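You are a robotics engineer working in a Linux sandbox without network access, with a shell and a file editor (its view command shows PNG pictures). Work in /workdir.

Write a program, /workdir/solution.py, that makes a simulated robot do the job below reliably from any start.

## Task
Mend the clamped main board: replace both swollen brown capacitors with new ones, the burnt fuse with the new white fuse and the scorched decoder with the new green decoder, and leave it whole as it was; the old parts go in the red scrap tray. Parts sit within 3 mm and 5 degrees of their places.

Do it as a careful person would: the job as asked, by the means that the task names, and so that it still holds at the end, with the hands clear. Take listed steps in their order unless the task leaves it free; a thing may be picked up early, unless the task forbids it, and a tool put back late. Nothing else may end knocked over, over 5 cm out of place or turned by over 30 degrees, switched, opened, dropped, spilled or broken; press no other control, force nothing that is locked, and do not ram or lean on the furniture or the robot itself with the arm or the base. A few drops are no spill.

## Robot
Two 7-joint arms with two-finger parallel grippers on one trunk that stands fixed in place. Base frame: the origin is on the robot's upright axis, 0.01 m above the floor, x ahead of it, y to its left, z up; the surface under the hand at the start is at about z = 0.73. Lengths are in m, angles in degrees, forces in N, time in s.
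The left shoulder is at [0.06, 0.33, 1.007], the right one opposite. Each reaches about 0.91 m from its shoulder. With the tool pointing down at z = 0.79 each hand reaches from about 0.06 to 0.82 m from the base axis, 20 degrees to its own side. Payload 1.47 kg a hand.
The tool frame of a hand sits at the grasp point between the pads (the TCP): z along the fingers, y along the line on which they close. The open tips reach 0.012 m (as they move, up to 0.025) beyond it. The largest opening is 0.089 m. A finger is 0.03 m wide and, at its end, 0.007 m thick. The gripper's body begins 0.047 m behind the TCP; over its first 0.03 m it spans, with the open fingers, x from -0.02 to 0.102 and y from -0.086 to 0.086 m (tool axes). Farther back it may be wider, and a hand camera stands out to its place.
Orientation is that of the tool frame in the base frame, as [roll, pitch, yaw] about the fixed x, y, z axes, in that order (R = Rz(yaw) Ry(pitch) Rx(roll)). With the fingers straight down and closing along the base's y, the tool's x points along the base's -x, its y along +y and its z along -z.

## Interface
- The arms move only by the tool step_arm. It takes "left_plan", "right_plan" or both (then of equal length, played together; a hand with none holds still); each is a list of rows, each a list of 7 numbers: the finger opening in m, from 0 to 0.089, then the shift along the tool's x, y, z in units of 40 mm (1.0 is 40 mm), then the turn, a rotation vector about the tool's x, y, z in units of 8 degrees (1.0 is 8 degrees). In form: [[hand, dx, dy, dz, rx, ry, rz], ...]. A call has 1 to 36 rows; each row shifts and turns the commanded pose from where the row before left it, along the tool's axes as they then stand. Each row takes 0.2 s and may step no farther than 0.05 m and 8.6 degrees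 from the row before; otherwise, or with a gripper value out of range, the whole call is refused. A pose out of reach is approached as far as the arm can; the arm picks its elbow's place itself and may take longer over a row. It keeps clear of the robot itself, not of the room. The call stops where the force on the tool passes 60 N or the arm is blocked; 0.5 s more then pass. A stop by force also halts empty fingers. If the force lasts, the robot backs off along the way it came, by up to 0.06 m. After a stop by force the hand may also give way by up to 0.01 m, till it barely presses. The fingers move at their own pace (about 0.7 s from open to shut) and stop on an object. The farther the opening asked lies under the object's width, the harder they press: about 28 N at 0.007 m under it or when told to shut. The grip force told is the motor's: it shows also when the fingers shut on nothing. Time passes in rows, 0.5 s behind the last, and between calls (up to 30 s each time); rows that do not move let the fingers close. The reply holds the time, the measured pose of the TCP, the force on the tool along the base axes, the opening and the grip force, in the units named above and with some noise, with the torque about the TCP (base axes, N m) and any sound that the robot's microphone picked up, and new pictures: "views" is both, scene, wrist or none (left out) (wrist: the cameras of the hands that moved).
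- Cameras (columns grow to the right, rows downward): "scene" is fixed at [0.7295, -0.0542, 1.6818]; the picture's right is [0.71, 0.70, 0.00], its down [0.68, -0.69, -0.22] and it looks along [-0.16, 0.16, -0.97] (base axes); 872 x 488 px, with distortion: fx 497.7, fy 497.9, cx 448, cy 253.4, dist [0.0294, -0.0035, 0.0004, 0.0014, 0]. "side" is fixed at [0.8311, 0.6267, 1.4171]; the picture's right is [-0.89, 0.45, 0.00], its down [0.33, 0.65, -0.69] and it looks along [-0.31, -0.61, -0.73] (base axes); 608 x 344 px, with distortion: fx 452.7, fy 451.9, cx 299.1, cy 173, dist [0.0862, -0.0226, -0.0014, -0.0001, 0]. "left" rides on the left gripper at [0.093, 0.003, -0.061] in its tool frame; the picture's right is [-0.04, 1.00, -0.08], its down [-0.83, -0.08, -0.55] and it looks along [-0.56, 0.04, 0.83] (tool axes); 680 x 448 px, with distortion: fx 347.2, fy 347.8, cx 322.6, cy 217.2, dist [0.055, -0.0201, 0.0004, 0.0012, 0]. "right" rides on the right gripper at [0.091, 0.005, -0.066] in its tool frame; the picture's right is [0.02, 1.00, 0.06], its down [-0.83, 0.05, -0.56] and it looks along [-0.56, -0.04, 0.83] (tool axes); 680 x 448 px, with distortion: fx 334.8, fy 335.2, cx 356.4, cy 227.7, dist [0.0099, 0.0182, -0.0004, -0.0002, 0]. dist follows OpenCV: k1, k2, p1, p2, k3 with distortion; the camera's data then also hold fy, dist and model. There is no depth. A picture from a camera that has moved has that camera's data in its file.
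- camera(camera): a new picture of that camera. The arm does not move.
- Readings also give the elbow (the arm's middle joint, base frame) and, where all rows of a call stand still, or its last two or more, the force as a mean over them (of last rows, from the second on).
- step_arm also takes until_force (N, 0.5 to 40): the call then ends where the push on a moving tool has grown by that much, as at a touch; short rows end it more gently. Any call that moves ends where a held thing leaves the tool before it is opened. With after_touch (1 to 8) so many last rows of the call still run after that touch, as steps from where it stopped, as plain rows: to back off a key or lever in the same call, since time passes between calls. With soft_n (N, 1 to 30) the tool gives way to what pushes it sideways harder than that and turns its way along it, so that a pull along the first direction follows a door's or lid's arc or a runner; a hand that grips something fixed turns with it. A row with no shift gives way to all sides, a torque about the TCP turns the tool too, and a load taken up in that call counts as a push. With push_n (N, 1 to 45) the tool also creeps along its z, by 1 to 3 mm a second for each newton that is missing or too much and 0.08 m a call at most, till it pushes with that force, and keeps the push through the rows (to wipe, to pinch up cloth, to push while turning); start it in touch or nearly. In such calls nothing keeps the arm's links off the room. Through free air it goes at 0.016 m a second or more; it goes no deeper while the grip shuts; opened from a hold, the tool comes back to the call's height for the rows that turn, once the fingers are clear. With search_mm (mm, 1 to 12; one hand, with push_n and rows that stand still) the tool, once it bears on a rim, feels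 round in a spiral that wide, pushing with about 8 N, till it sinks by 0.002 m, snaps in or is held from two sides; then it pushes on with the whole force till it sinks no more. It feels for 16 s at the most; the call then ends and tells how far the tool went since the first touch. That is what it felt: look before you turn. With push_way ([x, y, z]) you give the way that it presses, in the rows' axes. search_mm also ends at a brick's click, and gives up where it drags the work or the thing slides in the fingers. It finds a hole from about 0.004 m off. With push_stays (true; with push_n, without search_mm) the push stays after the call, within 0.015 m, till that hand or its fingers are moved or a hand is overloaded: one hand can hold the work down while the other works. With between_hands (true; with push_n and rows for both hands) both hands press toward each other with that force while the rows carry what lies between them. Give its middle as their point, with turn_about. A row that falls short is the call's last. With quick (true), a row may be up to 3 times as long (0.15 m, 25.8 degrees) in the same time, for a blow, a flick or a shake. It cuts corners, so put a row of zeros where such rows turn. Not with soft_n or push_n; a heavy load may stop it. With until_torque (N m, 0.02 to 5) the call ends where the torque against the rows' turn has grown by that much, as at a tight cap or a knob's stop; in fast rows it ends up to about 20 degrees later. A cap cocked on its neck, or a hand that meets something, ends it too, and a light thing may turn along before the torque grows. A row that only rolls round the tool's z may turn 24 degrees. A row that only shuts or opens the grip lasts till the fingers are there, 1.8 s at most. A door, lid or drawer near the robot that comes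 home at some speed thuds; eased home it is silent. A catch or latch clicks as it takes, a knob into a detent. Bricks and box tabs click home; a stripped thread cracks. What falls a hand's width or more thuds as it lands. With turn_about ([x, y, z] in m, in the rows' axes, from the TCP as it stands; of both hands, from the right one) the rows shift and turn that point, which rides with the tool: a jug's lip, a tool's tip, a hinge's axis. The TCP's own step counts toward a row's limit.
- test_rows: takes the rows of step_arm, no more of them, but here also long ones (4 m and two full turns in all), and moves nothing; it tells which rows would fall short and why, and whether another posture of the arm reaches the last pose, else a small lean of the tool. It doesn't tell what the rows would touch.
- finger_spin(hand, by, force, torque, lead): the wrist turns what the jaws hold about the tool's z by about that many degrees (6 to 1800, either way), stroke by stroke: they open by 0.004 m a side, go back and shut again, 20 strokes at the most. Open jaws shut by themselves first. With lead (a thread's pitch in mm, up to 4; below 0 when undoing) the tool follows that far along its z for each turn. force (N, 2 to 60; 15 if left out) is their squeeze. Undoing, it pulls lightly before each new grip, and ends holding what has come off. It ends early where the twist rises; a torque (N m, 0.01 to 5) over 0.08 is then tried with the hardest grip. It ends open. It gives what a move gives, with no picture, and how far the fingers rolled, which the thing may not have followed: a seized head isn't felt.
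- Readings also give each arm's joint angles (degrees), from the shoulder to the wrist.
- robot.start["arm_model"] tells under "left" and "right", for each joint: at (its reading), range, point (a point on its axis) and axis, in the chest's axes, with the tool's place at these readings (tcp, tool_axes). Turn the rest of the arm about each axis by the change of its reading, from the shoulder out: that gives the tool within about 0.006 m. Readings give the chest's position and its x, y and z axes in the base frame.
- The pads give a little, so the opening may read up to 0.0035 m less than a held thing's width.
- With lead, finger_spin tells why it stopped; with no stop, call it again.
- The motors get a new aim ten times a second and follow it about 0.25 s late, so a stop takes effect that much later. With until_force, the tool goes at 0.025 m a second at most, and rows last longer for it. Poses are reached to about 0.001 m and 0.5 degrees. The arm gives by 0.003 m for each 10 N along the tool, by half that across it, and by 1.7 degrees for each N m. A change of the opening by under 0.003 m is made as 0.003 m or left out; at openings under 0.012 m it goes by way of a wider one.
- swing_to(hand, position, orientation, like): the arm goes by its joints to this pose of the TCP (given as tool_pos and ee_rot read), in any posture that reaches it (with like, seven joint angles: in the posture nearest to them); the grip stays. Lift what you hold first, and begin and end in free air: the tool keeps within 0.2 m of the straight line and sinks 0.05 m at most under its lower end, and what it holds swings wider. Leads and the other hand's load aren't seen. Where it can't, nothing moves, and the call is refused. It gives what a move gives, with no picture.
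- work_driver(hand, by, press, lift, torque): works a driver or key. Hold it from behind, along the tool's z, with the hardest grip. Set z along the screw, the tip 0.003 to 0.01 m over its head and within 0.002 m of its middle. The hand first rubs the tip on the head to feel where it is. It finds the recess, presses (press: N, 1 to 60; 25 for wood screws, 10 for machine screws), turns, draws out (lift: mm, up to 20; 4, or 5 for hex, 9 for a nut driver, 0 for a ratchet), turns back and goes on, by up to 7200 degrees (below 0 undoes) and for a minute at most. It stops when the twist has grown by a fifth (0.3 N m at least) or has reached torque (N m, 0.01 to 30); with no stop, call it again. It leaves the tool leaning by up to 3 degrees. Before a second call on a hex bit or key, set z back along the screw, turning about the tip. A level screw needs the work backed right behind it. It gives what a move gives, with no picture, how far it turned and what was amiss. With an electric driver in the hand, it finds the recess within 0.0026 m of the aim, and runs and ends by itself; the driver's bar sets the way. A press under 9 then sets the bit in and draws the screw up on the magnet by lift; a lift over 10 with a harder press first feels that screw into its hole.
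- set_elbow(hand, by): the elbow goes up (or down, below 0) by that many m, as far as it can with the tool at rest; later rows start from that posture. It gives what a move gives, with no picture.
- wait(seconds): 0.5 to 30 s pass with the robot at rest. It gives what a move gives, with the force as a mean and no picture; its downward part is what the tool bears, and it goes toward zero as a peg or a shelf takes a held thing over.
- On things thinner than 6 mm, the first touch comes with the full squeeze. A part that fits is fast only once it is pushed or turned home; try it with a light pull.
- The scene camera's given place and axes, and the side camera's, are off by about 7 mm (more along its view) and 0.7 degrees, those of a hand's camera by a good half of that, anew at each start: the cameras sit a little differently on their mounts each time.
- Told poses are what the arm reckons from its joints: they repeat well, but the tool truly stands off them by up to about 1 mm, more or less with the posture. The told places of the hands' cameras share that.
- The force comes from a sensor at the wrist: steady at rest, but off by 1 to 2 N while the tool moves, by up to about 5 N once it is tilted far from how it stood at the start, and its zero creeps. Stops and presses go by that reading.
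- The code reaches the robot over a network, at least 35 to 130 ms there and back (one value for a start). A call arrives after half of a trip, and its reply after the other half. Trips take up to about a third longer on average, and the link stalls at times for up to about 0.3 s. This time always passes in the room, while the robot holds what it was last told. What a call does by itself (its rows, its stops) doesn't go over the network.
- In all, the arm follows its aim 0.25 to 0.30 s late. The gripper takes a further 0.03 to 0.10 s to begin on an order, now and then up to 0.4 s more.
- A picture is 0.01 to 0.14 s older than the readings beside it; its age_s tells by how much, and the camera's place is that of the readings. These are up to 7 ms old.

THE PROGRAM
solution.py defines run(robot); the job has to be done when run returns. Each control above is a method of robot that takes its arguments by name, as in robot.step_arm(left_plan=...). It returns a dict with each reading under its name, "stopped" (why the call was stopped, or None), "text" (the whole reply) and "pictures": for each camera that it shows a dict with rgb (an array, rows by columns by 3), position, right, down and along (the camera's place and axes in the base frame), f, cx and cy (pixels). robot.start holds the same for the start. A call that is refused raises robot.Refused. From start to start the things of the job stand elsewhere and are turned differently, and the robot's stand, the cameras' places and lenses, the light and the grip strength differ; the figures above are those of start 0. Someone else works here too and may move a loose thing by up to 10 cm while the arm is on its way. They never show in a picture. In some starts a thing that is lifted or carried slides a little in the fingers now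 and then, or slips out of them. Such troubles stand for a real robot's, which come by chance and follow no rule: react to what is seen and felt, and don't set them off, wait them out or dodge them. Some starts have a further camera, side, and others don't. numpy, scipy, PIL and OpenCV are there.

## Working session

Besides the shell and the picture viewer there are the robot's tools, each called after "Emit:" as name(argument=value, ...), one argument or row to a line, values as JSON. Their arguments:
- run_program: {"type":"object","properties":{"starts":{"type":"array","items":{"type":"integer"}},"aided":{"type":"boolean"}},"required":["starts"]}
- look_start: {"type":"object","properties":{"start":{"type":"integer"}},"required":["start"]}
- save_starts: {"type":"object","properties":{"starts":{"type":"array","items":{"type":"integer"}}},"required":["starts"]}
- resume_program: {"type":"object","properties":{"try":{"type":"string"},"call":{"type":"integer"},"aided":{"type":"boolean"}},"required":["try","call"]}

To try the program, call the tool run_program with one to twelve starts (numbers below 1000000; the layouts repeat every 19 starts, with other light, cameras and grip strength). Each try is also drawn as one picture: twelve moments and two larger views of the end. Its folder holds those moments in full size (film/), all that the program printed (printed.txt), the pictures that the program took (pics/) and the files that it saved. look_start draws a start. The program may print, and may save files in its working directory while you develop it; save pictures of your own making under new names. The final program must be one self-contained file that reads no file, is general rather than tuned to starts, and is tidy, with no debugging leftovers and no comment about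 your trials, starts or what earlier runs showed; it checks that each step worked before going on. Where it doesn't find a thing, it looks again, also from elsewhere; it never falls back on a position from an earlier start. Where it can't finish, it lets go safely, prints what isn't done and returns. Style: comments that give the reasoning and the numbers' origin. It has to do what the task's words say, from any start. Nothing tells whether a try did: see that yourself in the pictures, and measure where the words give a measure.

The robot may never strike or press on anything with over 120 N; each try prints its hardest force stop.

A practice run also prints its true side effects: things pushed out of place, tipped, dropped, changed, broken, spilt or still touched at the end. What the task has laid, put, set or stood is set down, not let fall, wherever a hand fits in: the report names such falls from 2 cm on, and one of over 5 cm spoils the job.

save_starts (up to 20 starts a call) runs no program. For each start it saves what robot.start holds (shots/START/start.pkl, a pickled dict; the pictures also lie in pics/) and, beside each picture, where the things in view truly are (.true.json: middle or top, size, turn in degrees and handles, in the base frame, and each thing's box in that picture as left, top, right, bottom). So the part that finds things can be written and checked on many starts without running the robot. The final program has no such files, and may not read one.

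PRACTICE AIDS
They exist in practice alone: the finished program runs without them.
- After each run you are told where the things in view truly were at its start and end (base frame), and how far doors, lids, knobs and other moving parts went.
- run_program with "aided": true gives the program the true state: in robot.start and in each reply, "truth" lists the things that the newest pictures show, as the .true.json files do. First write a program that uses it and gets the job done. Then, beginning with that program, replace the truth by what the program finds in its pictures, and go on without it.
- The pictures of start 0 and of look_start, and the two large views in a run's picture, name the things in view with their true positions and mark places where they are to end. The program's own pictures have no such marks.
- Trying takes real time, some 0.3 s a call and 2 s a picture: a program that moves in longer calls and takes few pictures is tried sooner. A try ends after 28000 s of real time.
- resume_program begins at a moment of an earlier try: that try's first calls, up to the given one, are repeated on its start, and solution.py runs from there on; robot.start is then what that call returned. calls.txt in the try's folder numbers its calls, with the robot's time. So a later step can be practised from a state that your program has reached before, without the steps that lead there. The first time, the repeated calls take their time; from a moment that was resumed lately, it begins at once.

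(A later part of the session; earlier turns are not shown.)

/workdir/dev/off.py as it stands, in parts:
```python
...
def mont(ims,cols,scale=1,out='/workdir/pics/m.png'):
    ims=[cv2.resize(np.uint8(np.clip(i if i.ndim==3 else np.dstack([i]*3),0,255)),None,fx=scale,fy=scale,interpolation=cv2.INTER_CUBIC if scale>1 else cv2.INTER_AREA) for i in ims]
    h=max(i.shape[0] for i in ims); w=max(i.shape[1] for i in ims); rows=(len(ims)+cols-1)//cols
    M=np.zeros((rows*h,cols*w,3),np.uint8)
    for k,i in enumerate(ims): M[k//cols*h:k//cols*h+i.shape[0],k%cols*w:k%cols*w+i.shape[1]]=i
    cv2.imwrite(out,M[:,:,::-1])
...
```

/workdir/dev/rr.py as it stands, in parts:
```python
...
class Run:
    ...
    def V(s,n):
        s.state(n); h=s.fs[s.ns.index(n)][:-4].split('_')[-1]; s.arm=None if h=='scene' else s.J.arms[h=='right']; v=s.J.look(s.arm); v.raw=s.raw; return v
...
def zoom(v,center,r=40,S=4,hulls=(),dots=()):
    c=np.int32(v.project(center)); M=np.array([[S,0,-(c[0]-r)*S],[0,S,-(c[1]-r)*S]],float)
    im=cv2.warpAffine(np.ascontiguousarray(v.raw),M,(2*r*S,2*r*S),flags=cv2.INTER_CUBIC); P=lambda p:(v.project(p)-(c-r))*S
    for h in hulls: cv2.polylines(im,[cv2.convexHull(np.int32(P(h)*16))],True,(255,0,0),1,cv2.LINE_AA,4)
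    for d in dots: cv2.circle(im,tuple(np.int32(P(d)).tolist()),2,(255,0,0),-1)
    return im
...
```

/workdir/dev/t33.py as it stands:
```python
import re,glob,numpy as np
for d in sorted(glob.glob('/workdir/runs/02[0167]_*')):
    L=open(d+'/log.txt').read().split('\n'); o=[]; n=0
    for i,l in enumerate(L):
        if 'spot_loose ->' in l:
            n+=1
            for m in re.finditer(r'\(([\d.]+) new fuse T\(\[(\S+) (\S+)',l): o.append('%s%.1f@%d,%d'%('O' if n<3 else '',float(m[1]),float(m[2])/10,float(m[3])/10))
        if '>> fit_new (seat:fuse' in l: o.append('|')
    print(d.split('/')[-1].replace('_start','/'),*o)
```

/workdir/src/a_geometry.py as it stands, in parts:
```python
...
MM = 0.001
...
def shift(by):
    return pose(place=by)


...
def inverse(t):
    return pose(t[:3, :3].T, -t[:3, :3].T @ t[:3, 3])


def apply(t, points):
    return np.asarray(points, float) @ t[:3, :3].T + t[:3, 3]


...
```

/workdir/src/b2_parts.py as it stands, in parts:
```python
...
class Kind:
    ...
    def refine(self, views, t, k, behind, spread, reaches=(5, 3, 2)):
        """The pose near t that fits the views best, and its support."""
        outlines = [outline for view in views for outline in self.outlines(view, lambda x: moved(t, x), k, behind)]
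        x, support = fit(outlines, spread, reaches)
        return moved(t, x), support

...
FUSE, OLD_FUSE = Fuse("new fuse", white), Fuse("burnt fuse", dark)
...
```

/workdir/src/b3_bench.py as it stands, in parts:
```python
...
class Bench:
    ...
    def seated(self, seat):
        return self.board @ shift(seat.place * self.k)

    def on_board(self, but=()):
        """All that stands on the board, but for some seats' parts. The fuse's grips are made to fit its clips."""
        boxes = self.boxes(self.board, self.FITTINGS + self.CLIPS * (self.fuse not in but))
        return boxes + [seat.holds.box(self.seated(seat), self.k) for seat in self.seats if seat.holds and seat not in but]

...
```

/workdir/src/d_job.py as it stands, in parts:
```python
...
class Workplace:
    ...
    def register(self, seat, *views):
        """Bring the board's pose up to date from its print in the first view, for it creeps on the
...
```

```bash
cd /workdir && sed -n 451,910p src/d_job.py
```

```text
        fingers hold the board down. The closer they are to the part, the less it can lever the board up."""
        bench, helper = self.bench, self.other(arm)
        boxes, seated = bench.obstacles(2 * MM), bench.seated(seat)
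        foot = np.multiply(bench.CLAMP[0][1][:2], MM)
        ahead = (heading(bench.board[:3, 0]) + 45) % 90 - 45
        presses = []
        for x, y, lean in itertools.product(range(-70, 71, 10), range(-36, 37, 12), (55, 45, 30)):
            spot = np.array([x, y, 0]) * MM
            lever = max(((foot + s * seat.place[:2]) / (foot + s * spot[:2])).max() for s in (-1, 1))
            t = placed(pointing_down(ahead, 0, -helper.side * lean), [0, -helper.side * 7 * MM, tip(0)],
                       apply(bench.board, spot * bench.k))
            if (t[1, 3] - seated[1, 3]) * helper.side > 0 and hand_clear(shift(MM * Z) @ t, 0, boxes):
                presses.append((2 * np.log(lever), t))
        grips = [(grip.cost + arm.strain(seated @ grip.t), grip) for grip in self.seat_grips(arm, seat)]
        for (_, grip), (_, press) in sorted(itertools.product(grips, presses), key=lambda pair: pair[0][0] + pair[1][0]):
            hand = seated @ grip.t
            if (np.linalg.norm(apply(hand, -0.12 * Z) - apply(press, -0.12 * Z)) > 0.13     # the bodies, roughly
                    and hand_clear(hand, grip.width + PLAY, hand_boxes(press, 0), 0.01) and helper.reaches(press)):
                return grip, inverse(bench.board) @ press
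        raise Failed("the hands cannot both get at the %s" % seat.old.name)

    def hold_down(self, helper, seat, press):
        """Press the board onto the mat with a hand's shut fingers, from a pose in the board's frame."""
        helper.set_grip(0)
        if helper.move(shift(6 * MM * Z) @ self.hover(helper, seat, press), until_force=4):
            raise Failed("something lies on the board")
        if not helper.touch(-0.012 * Z):
            raise Failed("the board was not felt")
        for force in (12, 20):
            helper.bear(force)

    def pull_out(self, arm, seat):
        """Pull a part straight up out of its seat, with a force that grows until it comes, while the
        other hand holds the board down. At full stretch an arm lifts little more than its payload;
        when its force lags by three steps, it wiggles the part once, and then gives up."""
        bench, helper = self.bench, self.other(arm)
        grip, press = self.plan_pull(arm, seat)
        self.park(arm)
        self.hold_down(helper, seat, press)
        arm.set_grip(grip.width + PLAY)
        arm.settle(self.hover(arm, seat, shift(seat.place * bench.k) @ grip.t))
        kind, seat.holds = seat.holds, None         # after a mishap from here on, only a look can tell
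        arm.close_on(kind, bench.seated(seat), grip.width)
        self.heard.clear()
        start = arm.at

        def loose():
            return "pop" in self.heard or arm.at[2, 3] > start[2, 3] + 5 * MM

        for force in range(0, 49, 3):
            if force > 15:
                helper.press(min(1.3 * force, 50))
            arm.bear(-force)
            if loose() or -arm.pressure() < force - 9:
                break
        for last_resort in (arm.wiggle, arm.relax):
            if not loose():
                last_resort()
        if not loose():
            arm.set_grip(grip.width + PLAY)
            helper.relax()
            seat.holds, seat.tight = kind, True
            raise Failed("the %s did not come out" % kind.name)
        arm.move(pose(start, [*start[:2, 3], arm.aim[2, 3]]), shift(HOVER * Z) @ start, step=0.008)
        helper.relax()
        self.park(helper)

    def put_down(self, arm, points, free, useful=lambda t: True):
        """Set the held part down where a level map has most room for it and the fingers, turned so
        that its pose is useful. Gives that pose."""
        bench, kind = self.bench, arm.load
        step, boxes = np.linalg.norm(points[0, 1] - points[0, 0]), bench.obstacles(2 * MM)
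        axes = unit([points[0, 1] - points[0, 0], points[1, 0] - points[0, 0]])
        room = np.float32(ndimage.distance_transform_edt(np.pad(free, 1)) - ndimage.distance_transform_edt(~np.pad(free, 1)))[1:-1, 1:-1] * step
        part = kind.box(arm.held, bench.k).surface(step)
        shape = np.vstack([part, hand_skin(round(arm.width + PLAY, 3))]) - arm.held[:3, 3]
        options = []
        for spin in range(-180, 180, 20):
            attitude = turn(Z, spin) @ pose(arm.level)
            around = apply(attitude, shape)
            lowest = min(around[len(part):, 2].min(), apply(attitude @ pose(arm.held), kind.solid * bench.k)[:, 2].min())
            cells = np.int32(np.round(around[around[:, 2] < lowest + 0.025] @ axes.T / step))
            size = np.abs(cells).max()
            footprint = np.zeros((2 * size + 1,) * 2, np.uint8)
            footprint[cells[:, 1] + size, cells[:, 0] + size] = 1
            merit = (np.minimum(cv2.erode(room, footprint), 0.03)
                     - 0.03 * np.linalg.norm(points - points.mean((0, 1)), axis=-1))
            for index in np.argsort(-merit, axis=None)[:60:10]:
                t = placed(attitude, arm.held[:3, 3], points.reshape(-1, 3)[index] - lowest * Z)
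                options.append((merit.flat[index] - 0.008 * (arm.strain(t) + abs(spin) / 180), t))
        possible = (t for _, t in sorted(options, key=lambda option: -option[0])
                    if hand_clear(shift(2 * MM * Z) @ t, arm.width + PLAY, boxes) and arm.reaches(t)
                    and arm.reaches(shift(HOVER * Z) @ t))
        best = next(possible, None)
        if best is None:
            raise Failed("there is no room to put the %s down" % kind.name)
        t = next((t for t in itertools.chain([best], possible) if useful(t @ arm.held)), best)
        self.travel(arm, shift(HOVER * Z) @ t)
        arm.tare = arm.force
        if not arm.move(shift(8 * MM * Z) @ t, until_force=3) and not arm.touch(-0.02 * Z):
            raise Failed("no ground was felt under the %s" % kind.name)
        if arm.at[2, 3] > t[2, 3] + 0.018:
            raise Failed("something lies in the way of the %s" % kind.name)
        arm.bear(0.5)
        t = arm.at @ arm.held
        bench.loose.insert(0, (kind, t))
        for opening in arm.width + np.array([0.3, 1]) * PLAY:       # a round part comes to rest between the fingers
            arm.set_grip(opening)
        arm.move_by(HOVER * Z, step=0.015)
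        return t

    def set_aside(self, arm, table, useful=lambda t: True):
        """Lay the held part on the table. If it did not lie flat, it is leant over to settle on another face."""
        if arm.load.flatness(arm.level @ arm.held) < 0.7:
            arm.level = max(leans(arm.level), key=lambda t: arm.load.flatness(t @ arm.held))
        self.put_down(arm, *table, useful)

    def choose_grip(self, options, last_resort=False):
        """The cheapest (arm, grip) that is free and within reach and has not failed before, and the
        fingers' play; or None. In a tight place, less play and a smaller margin have to do."""
        options = sorted(options, key=lambda option: option[1].cost + option[0].strain(option[1].t))
        for margin, play in ((3 * MM, PLAY), (2 * MM, 8 * MM), (0.5 * MM, 5 * MM))[:2 + last_resort]:
            boxes = self.bench.obstacles(margin)
            for arm, grip in options:
                if (grip.clear(boxes, play) and arm.reaches(grip.t) and arm.reaches(shift(HOVER * Z) @ grip.t)
                        and not any(np.less(apart(grip.t, t), (3 * MM, 8)).all() for t in self.blocked)):
                    return arm, grip, play
        return None

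    def pick_up(self, kind, t, arm, grip, play):
        """Lift a loose part from pose t. The fingers feel their way down, for it may have been moved."""
        bench = self.bench
        bench.loose.insert(0, (kind, t))
        up = unit(Z - grip.t[:3, 1] * grip.t[2, 1])         # in the plane of the pads
        arm.set_grip(grip.width + play)
        self.travel(arm, shift(HOVER * up) @ grip.t)
        now, support = kind.refine([self.look(arm)], t, bench.k, bench.fixtures(), (0.7, 0.7, 0.7, 0.1, 0.1, 2))
        if support > 0.4:
            grip, t = grip.on(now @ inverse(t)), now
        above = kind.footprint[2] * bench.k + 4 * MM
        arm.settle(shift(above * up) @ grip.t)
        # So thin a part as a fuse needs the tips right on the ground, so for that they feel for it.
        if arm.touch(-up * (above + 2 * MM * isinstance(kind, Fuse))):
            short = (arm.at[:3, 3] - grip.t[:3, 3]) @ up
            arm.bear(0)
            arm.move_by(up * max(tip(grip.width) - tip(arm.grip) + 0.5 * MM, 0))
            if short > 2.5 * MM:
                self.blocked.append(grip.t)
                raise Failed("the fingers met something beside the %s" % kind.name)
        arm.close_on(kind, t, grip.width)
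        bench.loose.pop(0)
        arm.move_by(HOVER * Z, step=0.01)

    def fetch(self, kind, t, ready):
        """Pick up a loose part from pose t with a grip that ready(pose) chooses, and give that arm. A
        part that lies too far, too close to something or the wrong way round is first laid out."""
        for _ in range(3):
            choice = ready(t)
            if choice:
                self.pick_up(kind, t, *choice)
                return choice[0]
            for skews in ((0,), (-12, 12), (-25, 25)):
                choice = self.choose_grip(itertools.product(self.arms, kind.any_grips(t, self.bench.k, skews)), True)
                if choice:
                    break
            else:
                break
            table = self.look_at_table(choice[0])
            self.pick_up(kind, t, *choice)
            self.set_aside(choice[0], table, lambda t: kind.flatness(t) < 0.98 or ready(t, 0.6))
            t = self.find(kind)
        self.bench.loose.append((kind, t))
        raise Failed("the %s cannot be gripped where it lies" % kind.name)

    def fetch_new(self, seat):
        """Pick up the part for a seat, in a grip from which it can be fitted, and give that arm."""
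        bench, kind = self.bench, seat.new
        fitters = {arm: list(itertools.islice(self.seat_grips(arm, seat), 4)) for arm in self.arms}
        if not any(fitters.values()):
            raise Failed("no hand can get at the seat of the %s" % kind.name)

        def ready(t, most_strain=2.0):
            if kind.flatness(t) < 0.7:
                return None
            if kind is COVER:
                options = [(arm, grip.on(t)) for arm in self.arms for grip in fitters[arm]]
            else:
                options = [(arm, grip) for arm in self.arms for grip in kind.ready_grips(t, bench.k)
                           if fitters[self.other(arm) if kind.prongs else arm]]
            for arm, grip in options:
                fitter = self.other(arm) if kind.prongs else arm
                grip.cost += fitters[fitter][0].cost + fitter.strain(bench.seated(seat) @ fitters[fitter][0].t)
            return self.choose_grip((arm, grip) for arm, grip in options if arm.strain(grip.t) < most_strain)

        arm = self.fetch(kind, self.find(kind), ready)
        return self.hand_over(arm, seat) if kind.prongs else arm

    def measure_held(self, arm, views, slack, keyed=True, also=()):
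        """Find how a part sits in a hand; the pads leave it free mainly in their plane. Edges are
        sought near by only, for the socket below has stronger ones; while the fit is poor, other
        guesses are tried. The first view is the hand's own, and the other arm's may disagree by the
        slack in mm. Gives the part's pose as each view has it, or None."""
        kind, k, fits = arm.load, self.bench.k, []
        slides = [moved(arm.held, (x, 0, z, 0, pivot, 0)) for x, z, pivot in (
            (0, -3, 0), (0, 3, 0), (3, 0, 0), (-3, 0, 0), (0, 0, 14), (0, 0, -14), (0, -7, 0), (4, -4, 0), (0, 7, 0))]
        guesses = (arm.held, *(inverse(arm.at) @ t for t in also), *slides)
        for held, first_reaches in itertools.product(guesses, ((5, 4), (12, 8, 5))):
            places = [lambda x, other=other: shift(x[6:] * MM * other) @ arm.at @ moved(held, x) for other in (0, 1)]
            outlines = [outline for view, place in zip(views, places)
                        for outline in kind.outlines(view, place, k) + keyed * kind.marks(view, place, arm.at @ held, k)]
            x, support = fit(outlines, (2, 0.3, 2, 2, 4, 1.5, slack, slack, slack), (*first_reaches, 3, 2, 2))
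            distance, angle = apart(arm.held, moved(held, x))       # the farther it must have slid, the less likely
            fits.append((support - min(0.015 * distance / MM + 0.008 * angle, 0.15), [place(x) for place in places]))
            if fits[-1][0] > 0.87:
                break
        support, poses = max(fits, key=lambda found: found[0])
        if support < 0.4:
            return None
        arm.held = inverse(arm.at) @ poses[0]
        return poses

    def measure_offered(self, giver, views):
        """Find how the part sits in the hand that offers it, and which way round. The taker's view,
        if there is one yet, shows its top, which leaves only quarter turns to choose from. Gives the
        pose as the taker sees it."""
        kind, k, top_seen = giver.load, self.bench.k, len(views) > 1
        poses = self.measure_held(giver, views, 1, top_seen)
        if poses is None:
            raise Failed("the %s does not sit in the fingers as it should" % kind.name)
        rolled = kind.roll(views[1], poses[1], k) if top_seen else pose()
        sightings = [(view, t @ rolled) for view, t in zip(views, poses)]
        turned = rolled @ key_turn(kind, sightings, k, 90 if top_seen else 10)
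        giver.held = giver.held @ turned
        return poses[-1] @ turned

    def meeting_pose(self, giver):
        """Where a hand offers a part: low over the bare table, leaning so that the hands form a V."""
        return pose(pointing_down(90 * giver.side, -45), (0.43, 0, self.bench.level(0) + 0.09))

    def hand_over(self, giver, seat):
        """The other hand takes the part by its top, in a grip that suits the seat."""
        taker, kind = self.other(giver), giver.load
        self.travel(giver, self.meeting_pose(giver))
        part = self.measure_offered(giver, [self.look(giver)])
        boxes = [box.widened(MM) for box in hand_boxes(giver.at, giver.width)]

        def deepest(grip):
            """The grip, drawn back as far as the giver's fingers make necessary, or None."""
            drawn_back = (grip.on(part @ shift(back * MM * Z)) for back in range(6))
            return next((grip for grip in drawn_back if grip.clear(boxes, PLAY)), None)

        def before(grip):
            return part @ shift(0.05 * Z) @ grip.t

        def best_grip():
            for grip in self.seat_grips(taker, seat):
                if (deepest(grip) and taker.reaches(before(grip))
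                        and taker.at_ease(taker.solve(deepest(grip).t, taker.posture(before(grip))))):
                    return grip
            raise Failed("the %s cannot be handed over as it is held" % kind.name)

        grip = best_grip()
        taker.set_grip(grip.width + PLAY)
        self.travel(taker, before(grip), alone=False)
        part = self.measure_offered(giver, [self.look(giver), self.look(taker)])
        grip = best_grip()
        if apart(taker.aim, before(grip))[1] > 20:      # the part is rolled otherwise than it first seemed
            self.travel(taker, before(grip), alone=False)
        grip = deepest(grip)
        taker.move(shift(0.02 * part[:3, 2]) @ grip.t)
        try:
            if taker.move(shift(2 * MM * part[:3, 2]) @ grip.t, until_force=4):
                raise Failed("the fingers bumped into the %s" % kind.name)
            taker.settle(taker.aim)         # pads that close off its middle would cant it
            taker.move(grip.t)
            taker.close_on(kind, part, grip.width)
            giver.set_grip(OPEN)
        finally:
            taker.move(taker.aim @ shift(-0.05 * Z))
        return taker

    def sight(self, arm, seat):
        """Measure the held part against the board in both hands' cameras. Each picture shows both,
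        so the errors of the arms and cameras drop out, and a slide in the fingers is noticed. The
        seat may also have set the part upright."""
        views = [self.look(arm), self.look(self.other(arm))]
        for count in (2, 1):
            if self.register(seat, *views[:count]):
                t, seated = arm.at @ arm.held, self.bench.seated(seat)
                upright = [frame(Z, t[:3, 1], seated[:3, 3] + height * MM * Z) for height in (3, 7)]
                poses = self.measure_held(arm, views[:count], 0.1, also=upright * int(t[2, 3] < seated[2, 3] + 9 * MM))
                if poses:
                    arm.held = arm.held @ arm.load.roll(views[0], poses[0], self.bench.k)
                return

    def set_in(self, arm, seat):
        """Bring the held part down into its seat and press, until it snaps home or starts to slide in
        the fingers. The mouths guide it from 1.2 mm off. If it has not entered, it is lifted, measured
        anew and tried again."""
        bench, kind = self.bench, seat.new
        places = [shift(seat.place * bench.k) @ turn(Z, yaw) for yaw in ((0, 180) if kind is FUSE else (0,))]
        foot, entry = kind.solid[:, 2].min() * bench.k * Z, kind.entry * bench.k * MM

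        def hand(place):
            return bench.board @ place @ inverse(arm.held)

        def offset():
            return inverse(bench.board @ place) @ arm.at @ arm.held

        def entered():
            off = offset()
            return off[2, 3] < entry and np.linalg.norm(apply(off, foot)[:2]) < 1.3 * MM and apart(off, pose())[1] < 8

        place = min(places, key=lambda place: arm.strain(hand(place)) - 9 * arm.reaches(hand(place)))
        self.park(self.other(arm))
        self.hover(arm, seat, place @ inverse(arm.held))
        arm.settle(shift(0.015 * Z) @ hand(place))
        self.other(arm).set_grip(OPEN)
        self.watch(arm, apply(arm.at @ arm.held, foot))
        for _ in range(3):
            self.sight(arm, seat)
            arm.settle(shift(0.01 * Z) @ hand(place))
            self.heard.clear()
            if arm.touch(-0.013 * Z):
                arm.push_in(hand(place)[:3, 3], arm.PLAIN_FORCE - 2, MM, entry)
                if "snap" in self.heard:
                    return
                self.sight(arm, seat)
                if entered():
                    if kind.prongs:     # it snaps home only upright
                        arm.move(shift(offset()[2, 3] * Z) @ hand(place), loaded=True)
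                    return
            arm.move_by(0.013 * Z, step=0.004)
        raise Failed("the %s did not go in" % kind.name)

    def press_home(self, arm, seat):
        """Press on the top of a part that stands in its seat, with the shut fingers: flat, or if the
        hand leans, with their lower corner."""
        bench, kind = self.bench, seat.new
        tilt = 10 * round(np.degrees(np.arcsin(arm.aim[2, 0])) / 10)
        top = placed(pointing_down(heading(arm.aim[:3, 0]), tilt), lowest_point(0, tilt),
                     apply(bench.seated(seat), kind.size[2] * bench.k / 2 * Z))
        arm.set_grip(0)
        arm.settle(shift(0.011 * Z) @ top)
        if not arm.touch(-0.015 * Z):
            seat.holds = None
            raise Slipped(kind, top)
        arm.push_in(top[:3, 3], 44, 4 * MM)       # a push fit takes up to 42 N
        arm.move(shift(0.03 * Z) @ top, step=0.012)

    def fit_new(self, seat):
        """Put the new part into a seat. One that stands in it but would not snap home is taken out again."""
        if seat.holds or seat.tried and self.found_in(seat, seat.new):
            arm = self.nearest(self.bench.seated(seat)[:3, 3])
            self.pull_out(arm, seat)
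        else:
            arm = self.fetch_new(seat)
        self.heard.clear()
        seat.tried = True
        try:
            self.set_in(arm, seat)
        except Failed as trouble:
            in_mouth = isinstance(trouble, Slipped) and apart(trouble.t, self.bench.seated(seat))[0] < 0.012
            if not in_mouth and "snap" not in self.heard:
                raise
        seat.holds = seat.new
        arm.set_grip(arm.width + PLAY)
        arm.move_by(0.03 * Z, step=0.012)
        if "snap" not in self.heard:
            self.press_home(arm, seat)
        if "snap" not in self.heard:
            raise Failed("the %s did not snap home" % seat.new.name)

    def remove(self, seat):
        """Take the old part out of a seat, or up from where it has fallen, and lay it in the tray.
        Room for a part is always sought before it is taken, so that it can be carried low and straight."""
        bench, kind = self.bench, seat.old
        arm = self.nearest(bench.tray[:3, 3])
        t = None if seat.holds or self.found_in(seat, kind) else self.find(kind)
        floor = self.look_at_tray()
        if seat.holds:
            arm = self.nearest(bench.seated(seat)[:3, 3]) if seat.tight else arm
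            self.pull_out(arm, seat)
        elif bench.in_tray(t[:3, 3]):
            return
        else:
            self.fetch(kind, t, lambda t, *_: self.choose_grip((arm, grip) for grip in kind.any_grips(t, bench.k)))
        t = self.put_down(arm, *floor)
        self.look_at_tray()
        if not bench.in_tray(t[:3, 3]):
            raise Failed("the %s has missed the tray" % kind.name)
        self.take_note(kind, t[:3, 3], 0.012)

    def uncover(self, seat):
        """Take the cover off and stand it on the table. One that has fallen is picked up and stood there, too."""
        if seat.holds or self.found_in(seat, COVER):
            arm = self.nearest(self.bench.seated(seat)[:3, 3])
            table = self.look_at_table(arm, 0.17)
            self.pull_out(arm, seat)
        else:
            table = self.look_at_table(self.arms[1], 0)
            arm = self.fetch_new(seat)
        self.set_aside(arm, table)

    def let_go(self):
        """Take the hands out of the work, lay down what they hold, and park them."""
        bench = self.bench
        for arm in sorted(self.arms, key=lambda arm: not arm.load):
            with suppress(Failed):
                if arm.at[2, 3] < bench.level(0) + 0.06:
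                    arm.move_by(0.02 * Z, step=0.005, loaded=True)
                    arm.aim = arm.at
        for arm in sorted(self.arms, key=lambda arm: bool(arm.load)) * 2:
            with suppress(Failed):
                if arm.load:
                    self.set_aside(arm, self.look_at_table(arm))
                self.park(arm)

    def attempt(self, step, *arguments):
        """Try a step up to five times, clearing up after each mishap. True if it worked."""
        for _ in range(5):
            try:
                step(*arguments)
                return True
            except (Failed, ValueError, np.linalg.LinAlgError) as trouble:       # the last two: nothing in a picture
                print("Trouble:", trouble)
                self.let_go()
        return False

    def mend(self):
        """Do the steps in the task's order, each only if those it rests on are done. Gives what is not done."""
        if not self.attempt(self.survey):
            return ["everything: the bench could not be made out"]
        bench, undone = self.bench, []

        def do(step, seat, what, possible=True):
            if not (possible and self.attempt(self.take_stock) and self.attempt(step, seat)):
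                undone.append(what)

        def replace(seats, possible=True):
            for seat in seats:
                do(self.remove, seat, "scrapping the " + seat.old.name, possible)
            for seat in seats:
                do(self.fit_new, seat, "fitting the " + seat.new.name, not seat.holds)

        replace(bench.capacitors)
        replace([bench.fuse])
        do(self.uncover, bench.cover, "setting the shield cover aside")
        uncovered = not bench.cover.holds
        replace([bench.decoder], uncovered)
        if uncovered:
            do(self.fit_new, bench.cover, "putting the shield cover back")
        return undone


def run(robot):
    repair = Repair(robot)
    undone = repair.mend()
    repair.let_go()
    print("Not done: " + "; ".join(undone) if undone else "The board is mended.")
```

```bash
cd /workdir && cat dev/log.py; cat dev/t32.py; cat dev/rr.py; cat lg ev sec; cat dev/ed.py; ls runs | tail -12
```

```text
import pickle, time as _time, traceback as _tb
class Logged:
    def __init__(s,robot):
        s.r=robot; s.start=robot.start; s.Refused=robot.Refused; s.n=0; s.f=open('log.txt','w'); s.t0=_time.time(); s.rec=[]; s.truth={}
    def slim(s,r):
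        r=dict(r); r['pictures']={c:dict(p,rgb=None) for c,p in (r.get('pictures') or {}).items()}; return r
    def state(s):
        j=s.job; b=j.bench; nm=lambda k:k and k.name
        return dict(arms=[dict(at=a.at,aim=a.aim,width=a.width,grip=a.grip,joints=a.joints,load=nm(a.load),held=a.held,level=getattr(a,'level',None),eye_correction=a.eye_correction) for a in j.arms],
            bench=dict(board=b.board.copy(),k=b.k,mat=b.mat,tray=b.tray,tray_size=b.tray_size),loose=[(nm(e[0]),*e[1:]) for e in b.loose],holds=[nm(x.holds) for x in b.seats])
    def note(s,*a): print('#',*a,file=s.f); s.f.flush()
    def __getattr__(s,name):
        def call(**k):
            try: r=getattr(s.r,name)(**k)
            except s.Refused as e: s.note('REFUSED',name,e); s.note(k); raise
            s.n+=1
            if name=='camera': s.rec.append((s.n,s.state()))
            h=k.get('hand') or ('left' if 'left_plan' in k else 'right')
            if 'time' in r and h+'_tool_pos' in r:
                o=' '.join('%s=%s'%(a[:6],b) for a,b in k.items() if a not in('left_plan','right_plan','position','orientation','like','hand','push_way'))
                st=(r['stopped'] or '').replace('the force on the tool changed by as much as was asked','TOUCH').split('; the commanded')[0]
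                print(s.n,r['time'],name[:2],h[0].upper(),len(k.get(h+'_plan',[])),o,np.array(r[h+'_tool_pos'])*1000,'F',np.array(r[h+'_force']),'w',round(r[h+'_grip_width']*1000,1),*([np.int32(r[h+'_joint angles'])] if name=='swing_to' else []),st,r.get('heard') or '',file=s.f)
                if 'approached' in r['text']: s.note('SHORT',r['text'].split('arm can:')[1].split('\n')[0][:200],np.int32(r[h+'_joint angles']))
            else: print(s.n,name,k.get('camera') or r['text'],file=s.f)
            s.f.flush(); s.last=r
            return r
        return call
def _show(v):
    if isinstance(v,np.ndarray) and v.shape==(4,4): return 'T(%s %s)'%(v[:3,3]*1000,Rotation.from_matrix(v[:3,:3]).as_euler('xyz',degrees=True).round())
    if isinstance(v,np.ndarray): return str(v*(1000 if v.shape==(3,) else 1)) if v.size<13 else '.'
    if isinstance(v,(tuple,list)): return '('+' '.join(_show(a) for a in v)+')' if len(v)<9 else '.'
    if isinstance(v,(float,np.floating)): return '%.3g'%v
    if isinstance(v,Grip): return 'Grip(%s %.1f c%.1f)'%(_show(v.t),v.width*1000,v.cost)
    if isinstance(v,Seat): return 'seat:'+v.new.name.split()[-1]
    return getattr(v,'name',None) or (str(v) if isinstance(v,(int,bool,str,np.bool_,type(None))) else '.')
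_run=run
def run(robot):
    import warnings; warnings.simplefilter('ignore')
    np.set_printoptions(precision=1,suppress=True,linewidth=220,formatter={'float':lambda v:'%.1f'%v,'int':str})
    if 'STATE' in globals():
        for n in('left','right'): robot.start['pictures'][n]=robot.camera(camera=n)['pictures'][n]
        robot.start.update({k:v for k,v in robot.wait(seconds=.5).items() if k!='pictures'}); robot.start['arm_model']=STATE[0]
    L=Logged(robot); G=globals()
    def wrap(f,name,args=True):
        def g(*a,**k):
            t0=_time.process_time()
            if name in('remove','uncover','fit_new','scrap','set_aside','hand_over','inspect','set_in','press_home','let_go','pick_up','survey','drag'): L.note('>>',name,_show(a[1:]))
            try: r=f(*a,**k)
            except Failed as e:
                if not hasattr(e,'told'): e.told=1; L.note('FAILED in',name,e); L.fails=L.__dict__.get('fails',0)+1
                if L.fails>MAXFAIL: raise RuntimeError('too many failures')
                raise
            if name=='fit': L.note('  fit',[f.name for f in _tb.extract_stack(limit=3)[:2] if f.name not in('refine','g')][-1],r[0],'%.2f'%r[1])
            elif name in('measure_offered',): L.note(name,_show(a[1].held))
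            elif name=='sight': L.note(name,'held',_show(a[1].held),'off',_show(inverse(a[0].bench.seated(a[2]))@a[1].at@a[1].held))
            elif name in('register','calibrate','survey'): L.note(name,_show(a[0].bench.board),'%.4f'%a[0].bench.k,*([_show(a[0].bench.mat),_show(a[0].bench.tray)] if name=='survey' else []))
            elif r is not None or name=='examine': L.note(name,'->',_show(r),'%.1fs'%(_time.process_time()-t0))
            return r
        return g
    G['fit']=wrap(G['fit'],'fit')
    for c,names in((Repair,'remove uncover fit_new scrap set_aside hand_over inspect set_in press_home let_go pick_up survey calibrate register examine examine_cover plan_pull put_down choose_grip measure_offered sight found_in'),(Bench,'spot_loose spot_fallen')):
        for n in names.split():
            if hasattr(c,n): setattr(c,n,wrap(getattr(c,n),n))
    _i=Repair.__init__
    def init(self,r): _i(self,r); L.job=self
    Repair.__init__=init
    _s=Arm.settle
    def settle(self,t,*a,**k): _s(self,t,*a,**k); L.note('settle',(self.at[:3,3]-t[:3,3])*1000,turn_between(t,self.at))
    Arm.settle=settle
    _p=Arm.press
    def press(self,f):
        if f>=27: L.note('lag',(self.aim-self.at)[:3,3]*1000)
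        _p(self,f)
    Arm.press=press
    if DROP>=100:
        rng=np.random.default_rng(int(abs(robot.start['left_tool_pos'][0])*1e4)+DROP); done=set(); _m=Arm.move
        def move(self,*ts,**kw):
            k=self.load
            if k and k not in done and kw.get('step') in(.008,.01):
                done.add(k); h=rng.uniform(.012,.045); _m(self,*ts[:-1],shift((h-HOVER)*Z)@ts[-1],**kw); self.load=None
                L.note('DROP',k.name,'%.0f'%(h*1000)); self.set_grip(self.width+.006); _m(self,shift(.03*Z)@self.aim)
                self.set_grip(0); self.load=k; _m(self,self.aim)
            return _m(self,*ts,**kw)
        Arm.move=move
    elif DROP:
        rng=np.random.default_rng(int(abs(robot.start['left_tool_pos'][0])*1e4)+DROP); left={}; _w=Arm.swing
        def swing(self,target,joints,halvings=3):
            k=self.load
            if k:
                left[k]=left.get(k,rng.integers(1,4 if k in(CAPACITOR,DECODER) else 3 if k is not FUSE else 2))-1
                if left[k]==0:
                    q=self.joints+(joints-self.joints)*rng.uniform(.05,.9); _w(self,self.forward(q)[0],q); self.load=None; self.grip=min(self.width+.012,OPEN)
                    L.note('DROP',k.name,_show(self.at))
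                    self.move(shift(unit(target[:3,3]-self.aim[:3,3])*[.04,.04,0])@self.aim@nudge([0,0,0,*rng.normal(0,10,3)]),step=.012,loaded=True)
                    self.set_grip(0); self.load=k; self.move(self.aim)
            _w(self,target,joints,halvings)
        Arm.swing=swing
    try: _run(L)
    except Exception: L.note(_tb.format_exc()); print(_tb.format_exc()[-400:])
    finally:
        L.note('END real %.0f s cpu %.0f'%(_time.time()-L.t0,_time.process_time()))
        with open('rec.pkl','wb') as f: pickle.dump((L.slim(robot.start),dict(L.rec),[p and np.float16(p.image) for p in(L.job.bench.board_print,L.job.bench.cover_print)]),f)
from rr import *
import re
for s in ('106','105','108','109'):
    r=Run('027_start'+s); last=None
    for line in [i+1 for i,l in enumerate(r.log) if 'found_in ->' in l]:
        ns=r.cams(line,2)
        vs=[r.V(n) for n in ns]; B=r.B; o=[]
        r.J.register(B.fuse,*vs)
        for seat in B.seats:
            kind=seat.old; h=seat.holds; seat.holds=None
            t,sup=max((kind.refine(vs, shift(height * MM * Z) @ B.seated(seat), B.k, B.on_board(),(1, 1, 2, 3, 3, 3), (8, 5, 3, 2)) for height in (0,3,6)),key=lambda f:f[1])
            seat.holds=h
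            top=grid(shift((kind.size[2]/2-2.25*MM)*Z),*kind.size[:2]*.35,.5*MM)*B.k
            o.append('%s%s %.2f %s'%(kind.name.split()[-1][:3],'+' if h else '-',sup,'/'.join('%.2f'%(green(v.colours(v.project(apply(t,top))))>.5).mean() for v in vs)))
        print(s,ns,' | '.join(o))
from off import *
import json
KINDS={k.name:k for k in(CAPACITOR,OLD_CAPACITOR,DECODER,OLD_DECODER,FUSE,OLD_FUSE,COVER)}; KINDS[None]=None
class Run:
    def __init__(s,name):
        s.R=R=sorted(glob.glob('/workdir/runs/'+name+'*'))[0]+'/'
        s.start,s.rec,pr=pickle.load(open(R+'rec.pkl','rb'))
        for p in s.start['pictures'].values(): p['rgb']=np.zeros((4,4,3))
        s.Refused=Exception; s.J=Repair(s); s.B=s.J.bench; s.log=open(R+'log.txt').read().split('\n')
        s.ns=sorted(s.rec); s.fs=[f for f in sorted(glob.glob(R+'pics/*.png'),key=lambda f:int(f.split('/')[-1].split('_')[0])) if not f.split('/')[-1].startswith('000')]
        for n,im,h in zip(('board_print','cover_print'),pr,((.074,.044),COVER.size[:2]/2-2*MM)):
            p=Print.__new__(Print); p.points=grid(pose(),*h,Print.STEP); p.image=np.float32(im); setattr(s.B,n,p)
    def camera(s,camera):
        f=s.fs[s.ns.index(s.n)]; p=json.load(open(f[:-3]+'json')); p['rgb']=cv2.imread(f)[:,:,::-1]; s.raw=p['rgb']; return dict(pictures={camera:p})
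    def state(s,n):
        st=s.rec[n]; s.n=n
        for a,d in zip(s.J.arms,st['arms']): a.__dict__.update(d); a.load=KINDS[d['load']]
        s.B.__dict__.update(st['bench']); s.B.loose=[(KINDS[e[0]],*e[1:]) for e in st['loose']]
        for x,h in zip(s.B.seats,st['holds']): x.holds=KINDS[h]
    def V(s,n):
        s.state(n); h=s.fs[s.ns.index(n)][:-4].split('_')[-1]; s.arm=None if h=='scene' else s.J.arms[h=='right']; v=s.J.look(s.arm); v.raw=s.raw; return v
    def cams(s,line,before=0,after=0):
        c=[(i,int(l.split()[0])) for i,l in enumerate(s.log) if ' camera ' in l and l[0]!='#']
        return ([n for i,n in c if i<line][-before:] if before else [])+[n for i,n in c if i>=line][:after]
def zoom(v,center,r=40,S=4,hulls=(),dots=()):
    c=np.int32(v.project(center)); M=np.array([[S,0,-(c[0]-r)*S],[0,S,-(c[1]-r)*S]],float)
    im=cv2.warpAffine(np.ascontiguousarray(v.raw),M,(2*r*S,2*r*S),flags=cv2.INTER_CUBIC); P=lambda p:(v.project(p)-(c-r))*S
    for h in hulls: cv2.polylines(im,[cv2.convexHull(np.int32(P(h)*16))],True,(255,0,0),1,cv2.LINE_AA,4)
    for d in dots: cv2.circle(im,tuple(np.int32(P(d)).tolist()),2,(255,0,0),-1)
    return im
def parthulls(kind,t,k):
    b=-kind.size[2]/2/MM
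    return [apply(t,kind.body*k)]+[apply(t,block((x-a/2,-c/2,b-5.1),(x+a/2,c/2,b))*k) for x,a,c in kind.prongs]
e=lambda t:((t[:3,3]*1000).round(1),Rotation.from_matrix(t[:3,:3]).as_euler('xyz',degrees=True).round(1))
#!/bin/bash
# lg RUN FROM TO [all]
f=$(ls -d /workdir/runs/$1*|head -1)/log.txt
grep -n "" $f | sed -n "$2,$3p" | sed 's/stopped in row \([0-9]*\) ([a-z]* hand)://; s/  */ /g; s/\.0\([] ]\)/\1/g; s/-0\([] ]\)/0\1/g; s/new //g' | if [ -n "$4" ]; then cat; else grep -E "#|TOUCH|snap|pop|thud|search|left the" | grep -v -E "spot_loose|fit find_tray|fit register|plan_pull|>> pick_up"; fi | cut -c1-${W:-150}
# ev RUN FROM TO : events only
sed -n "$2,$3{=;p}" runs/$1/log.txt | paste -d: - - | grep -E "^[0-9]+:#|camera|TOUCH|thud" | grep -vE "settle|fit (measure_loose|register|measure_held)|choose_grip|register|let_go" | sed 's/# *//; s/\.0\b//g; s/shield //; s/new //' | cut -c1-${W:-150}
#!/bin/bash
# sec RUN NAME NTH [lines] : compact section of the log after the NTH '>> NAME'
f=$(ls -d /workdir/runs/$1*|head -1)/log.txt
a=$(grep -n ">> $2" $f | sed -n "$3p" | cut -d: -f1)
n=${4:-$(tail -n +$((a+1)) $f | grep -n -m1 ">>" | cut -d: -f1)}
/workdir/lg $1 $a $((a+${n:-30}-1)) a | grep -v -E "fit register|TEXT" | sed -E 's/^[0-9]+:([0-9]+) [0-9.]+ (st )?/\1 /; s/ w [0-9.]+ ?/ /'
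import re
def sub(f,a,b,n=1):
    f='/workdir/src/'+f+'.py' if '/' not in f else f; s=open(f).read(); assert a in s,(f,a[:60]); open(f,'w').write(s.replace(a,b) if n==0 else s.replace(a,b,n))
def method(f,name,text,nth=0):
    """replace a def (with its indentation) by text"""
    f='/workdir/src/'+f+'.py'; s=open(f).read(); m=list(re.finditer(r'^( *)def %s\('%name,s,re.M))[nth]; ind=len(m.group(1))
    e=re.compile(r'\n+(?= {0,%d}\S)'%ind).search(s,m.end()); end=e.start() if e else len(s.rstrip('\n'))
    open(f,'w').write(s[:m.start()]+text.strip('\n')+s[end:] if text else s[:m.start()]+s[end:].lstrip('\n'))
026_start100
026_start101
026_start102
026_start103
026_start104
026_start105
026_start106
026_start107
027_start105
027_start106
027_start108
027_start109
```

```bash
cd /workdir/dev && cat off.py && sed -e 's/top=grid(shift((kind.size\[2\]\/2-2.25\*MM)\*Z),\*kind.size\[:2\]\*.35,.5\*MM)\*B.k/top=grid(shift((kind.size[2]\/2-2*MM)*Z),*kind.size[:2]\/2-1.5*MM,.5*MM)*B.k/' t32.py > t33.py && time python t33.py
```

```text
import pickle,glob,sys,time
for f in sorted(glob.glob('/workdir/src/*.py')): exec(compile(open(f).read(),f,'exec'))
np.set_printoptions(precision=2,suppress=True,linewidth=190)
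def load(f):
    D=pickle.load(open(f,'rb'))
    for d in D:
        d['pic']['rgb']=cv2.imdecode(d['pic']['rgb'],1)
    return D
def view(d,**k): return View(d['pic'],[b for t,w in d['hands'].values() for b in hand_boxes(t,w)[:-2]],**k)
def mont(ims,cols,scale=1,out='/workdir/pics/m.png'):
    ims=[cv2.resize(np.uint8(np.clip(i if i.ndim==3 else np.dstack([i]*3),0,255)),None,fx=scale,fy=scale,interpolation=cv2.INTER_CUBIC if scale>1 else cv2.INTER_AREA) for i in ims]
    h=max(i.shape[0] for i in ims); w=max(i.shape[1] for i in ims); rows=(len(ims)+cols-1)//cols
    M=np.zeros((rows*h,cols*w,3),np.uint8)
    for k,i in enumerate(ims): M[k//cols*h:k//cols*h+i.shape[0],k%cols*w:k%cols*w+i.shape[1]]=i
    cv2.imwrite(out,M[:,:,::-1])
def things(D,name):
    out={}
    for d in D:
        for t in d['truth'] or []:
            if t['name']==name and 'centre' in t: out[tuple(t['centre'])]=t
    return list(out.values())
def old(f):
    r=pickle.load(open(f,'rb')); h=list(r['pictures'])[0]; st=r.get('state',r)
    return dict(cam=h,pic=r['pictures'][h],hands={n:(pose(Rotation.from_euler('xyz',st[n+'_ee_rot'],degrees=True).as_matrix(),st[n+'_tool_pos']),st[n+'_grip_width']) for n in('left','right')})
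106 [112, 115] cap- 0.51 0.81/0.68 | cap+ 0.95 0.01/0.01 | fus+ 0.95 0.25/0.00 | dec+ 0.00 0.00/0.00 | cov+ 0.81 0.00/0.00
106 [141, 144] cap- 0.52 0.89/0.61 | cap+ 0.97 0.01/0.01 | fus+ 0.75 0.00/0.00 | dec+ 0.00 0.00/0.00 | cov+ 0.78 0.00/0.00
106 [595, 598] cap+ 0.97 0.00/0.02 | cap+ 0.98 0.02/0.01 | fus- 0.75 0.11/0.00 | dec+ 0.00 0.00/0.00 | cov+ 0.89 0.04/0.00
106 [753, 755] cap+ 0.93 0.02/0.00 | cap+ 0.94 0.06/0.02 | fus+ 0.14 0.00/0.00 | dec+ 0.45 0.00/0.00 | cov- 0.95 0.00/0.00
106 [826, 828] cap+ 1.00 0.02/0.00 | cap+ 1.00 0.04/0.01 | fus+ 0.40 0.00/0.07 | dec- 0.93 0.00/0.00 | cov- 0.47 0.59/0.60
105 [77, 79] cap- 0.60 0.83/0.44 | cap+ 0.85 0.04/0.00 | fus+ 0.97 0.33/0.00 | dec+ 0.00 0.00/0.00 | cov+ 0.73 0.00/0.00
105 [107, 109] cap- 0.61 0.81/0.68 | cap+ 0.95 0.05/0.00 | fus+ 0.96 0.30/0.00 | dec+ 0.00 0.00/0.00 | cov+ 0.68 0.00/0.00
105 [134, 136] cap- 0.55 0.81/0.67 | cap+ 0.96 0.05/0.00 | fus+ 0.92 0.33/0.00 | dec+ 0.00 0.00/0.00 | cov+ 0.73 0.00/0.00
105 [163, 165] cap- 0.59 0.83/0.67 | cap+ 0.96 0.05/0.00 | fus+ 0.89 0.27/0.00 | dec+ 0.00 0.00/0.00 | cov+ 0.71 0.00/0.00
105 [230, 232] cap- 0.35 0.63/0.64 | cap- 0.66 0.78/0.64 | fus+ 0.96 0.31/0.27 | dec+ 0.00 0.00/0.00 | cov+ 0.42 0.14/0.01
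105 [256, 258] cap- 0.32 0.64/0.61 | cap- 0.66 0.72/0.67 | fus+ 0.96 0.36/0.25 | dec+ 0.00 0.00/0.00 | cov+ 0.32 0.14/0.00
105 [282, 284] cap- 0.27 0.63/0.61 | cap- 0.74 0.85/0.66 | fus+ 0.90 0.37/0.27 | dec+ 0.00 0.00/0.00 | cov+ 0.40 0.13/0.02
105 [308, 310] cap- 0.26 0.51/0.64 | cap- 0.71 0.76/0.66 | fus+ 0.98 0.35/0.28 | dec+ 0.00 0.00/0.00 | cov+ 0.33 0.13/0.01
105 [562, 565] cap+ 0.96 0.01/0.02 | cap+ 0.91 0.05/0.04 | fus- 0.87 0.34/0.30 | dec+ 0.00 0.00/0.00 | cov+ 0.44 0.02/0.00
105 [740, 743] cap+ 1.00 0.01/0.66 | cap+ 0.97 0.03/0.03 | fus- 0.69 0.64/0.15 | dec+ 0.41 0.00/0.00 | cov- 0.96 0.00/0.00
108 [81, 84] cap- 0.60 0.87/0.63 | cap+ 0.98 0.02/0.02 | fus+ 0.71 0.23/0.00 | dec+ 0.00 0.00/0.00 | cov+ 0.91 0.00/0.00
108 [109, 112] cap- 0.70 0.86/0.70 | cap+ 0.96 0.02/0.02 | fus+ 0.71 0.18/0.00 | dec+ 0.00 0.00/0.00 | cov+ 0.93 0.00/0.00
108 [136, 139] cap- 0.72 0.87/0.60 | cap+ 1.00 0.03/0.02 | fus+ 0.81 0.21/0.00 | dec+ 0.00 0.00/0.00 | cov+ 0.93 0.00/0.00
108 [163, 166] cap- 0.78 0.86/0.56 | cap+ 1.00 0.03/0.02 | fus+ 0.71 0.22/0.00 | dec+ 0.00 0.00/0.00 | cov+ 0.94 0.00/0.00
108 [231, 234] cap- 0.38 0.57/0.65 | cap- 0.64 0.79/0.73 | fus+ 0.99 0.40/0.40 | dec+ 0.00 0.00/0.00 | cov+ 1.00 0.04/0.00
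108 [259, 262] cap- 0.33 0.55/0.65 | cap- 0.74 0.87/0.69 | fus+ 0.96 0.40/0.40 | dec+ 0.00 0.00/0.00 | cov+ 0.97 0.04/0.00
108 [288, 291] cap- 0.38 0.66/0.65 | cap- 0.62 0.85/0.69 | fus+ 1.00 0.36/0.43 | dec+ 0.00 0.00/0.00 | cov+ 1.00 0.03/0.00
108 [316, 319] cap- 0.42 0.69/0.65 | cap- 0.62 0.88/0.70 | fus+ 0.97 0.37/0.41 | dec+ 0.00 0.00/0.00 | cov+ 1.00 0.05/0.00
108 [714, 717] cap+ 1.00 0.00/0.42 | cap+ 0.96 0.00/0.01 | fus- 0.73 0.00/0.17 | dec+ 0.00 0.00/0.00 | cov+ 0.94 0.00/0.00
109 [84, 87] cap- 0.55 0.84/0.70 | cap+ 1.00 0.02/0.00 | fus+ 0.87 0.24/0.00 | dec+ 0.00 0.00/0.00 | cov+ 0.93 0.00/0.00
109 [112, 115] cap- 0.60 0.83/0.72 | cap+ 1.00 0.02/0.00 | fus+ 0.95 0.23/0.00 | dec+ 0.00 0.00/0.00 | cov+ 0.91 0.00/0.00
109 [141, 144] cap- 0.62 0.84/0.70 | cap+ 0.97 0.03/0.00 | fus+ 0.95 0.21/0.00 | dec+ 0.00 0.00/0.00 | cov+ 0.88 0.00/0.00
109 [170, 173] cap- 0.65 0.85/0.71 | cap+ 1.00 0.02/0.00 | fus+ 0.96 0.22/0.00 | dec+ 0.00 0.00/0.00 | cov+ 0.87 0.00/0.00
109 [529, 532] cap- 0.52 0.53/0.62 | cap+ 0.90 0.02/0.01 | fus- 0.77 0.11/0.00 | dec+ 0.00 0.00/0.00 | cov+ 0.76 0.00/0.00
real	0m34.967s
user	0m34.727s
sys	0m0.779s
```

```bash
cd /workdir/dev && cat > t34.py <<'E'
from rr import *
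ims=[]
for s,ns in (('108',(231,234)),('105',(562,565)),('105',(740,743)),('106',(595,598)),('109',(529,532)),('108',(714,717))):
    r=Run('027_start'+s); vs=[r.V(n) for n in ns]; B=r.B; r.J.register(B.fuse,*vs); seat=B.fuse; seat.holds=None; kind=OLD_FUSE
    t,sup=max((kind.refine(vs, shift(height * MM * Z) @ B.seated(seat), B.k, B.on_board(),(1, 1, 2, 3, 3, 3), (8, 5, 3, 2)) for height in (0,3,6)),key=lambda f:f[1])
    print(s,ns,sup,(inverse(B.seated(seat))@t)[:3,3]*1000)
    for v in vs: ims.append(zoom(v,B.seated(seat)[:3,3],40,3,[apply(t,kind.body*B.k)]))
mont(ims,4)
E
python t34.py
```

```text
108 (231, 234) 0.986700609546406 [ 1.5   3.12 -0.45]
105 (562, 565) 0.8683613393345283 [ 0.73  2.95 -1.42]
105 (740, 743) 0.693782527188598 [1.07 2.23 3.88]
106 (595, 598) 0.7455365576837202 [0.64 0.83 2.81]
109 (529, 532) 0.7678089666896555 [1.03 1.47 3.14]
108 (714, 717) 0.7259201684147788 [ 0.67 -2.01  2.44]
```

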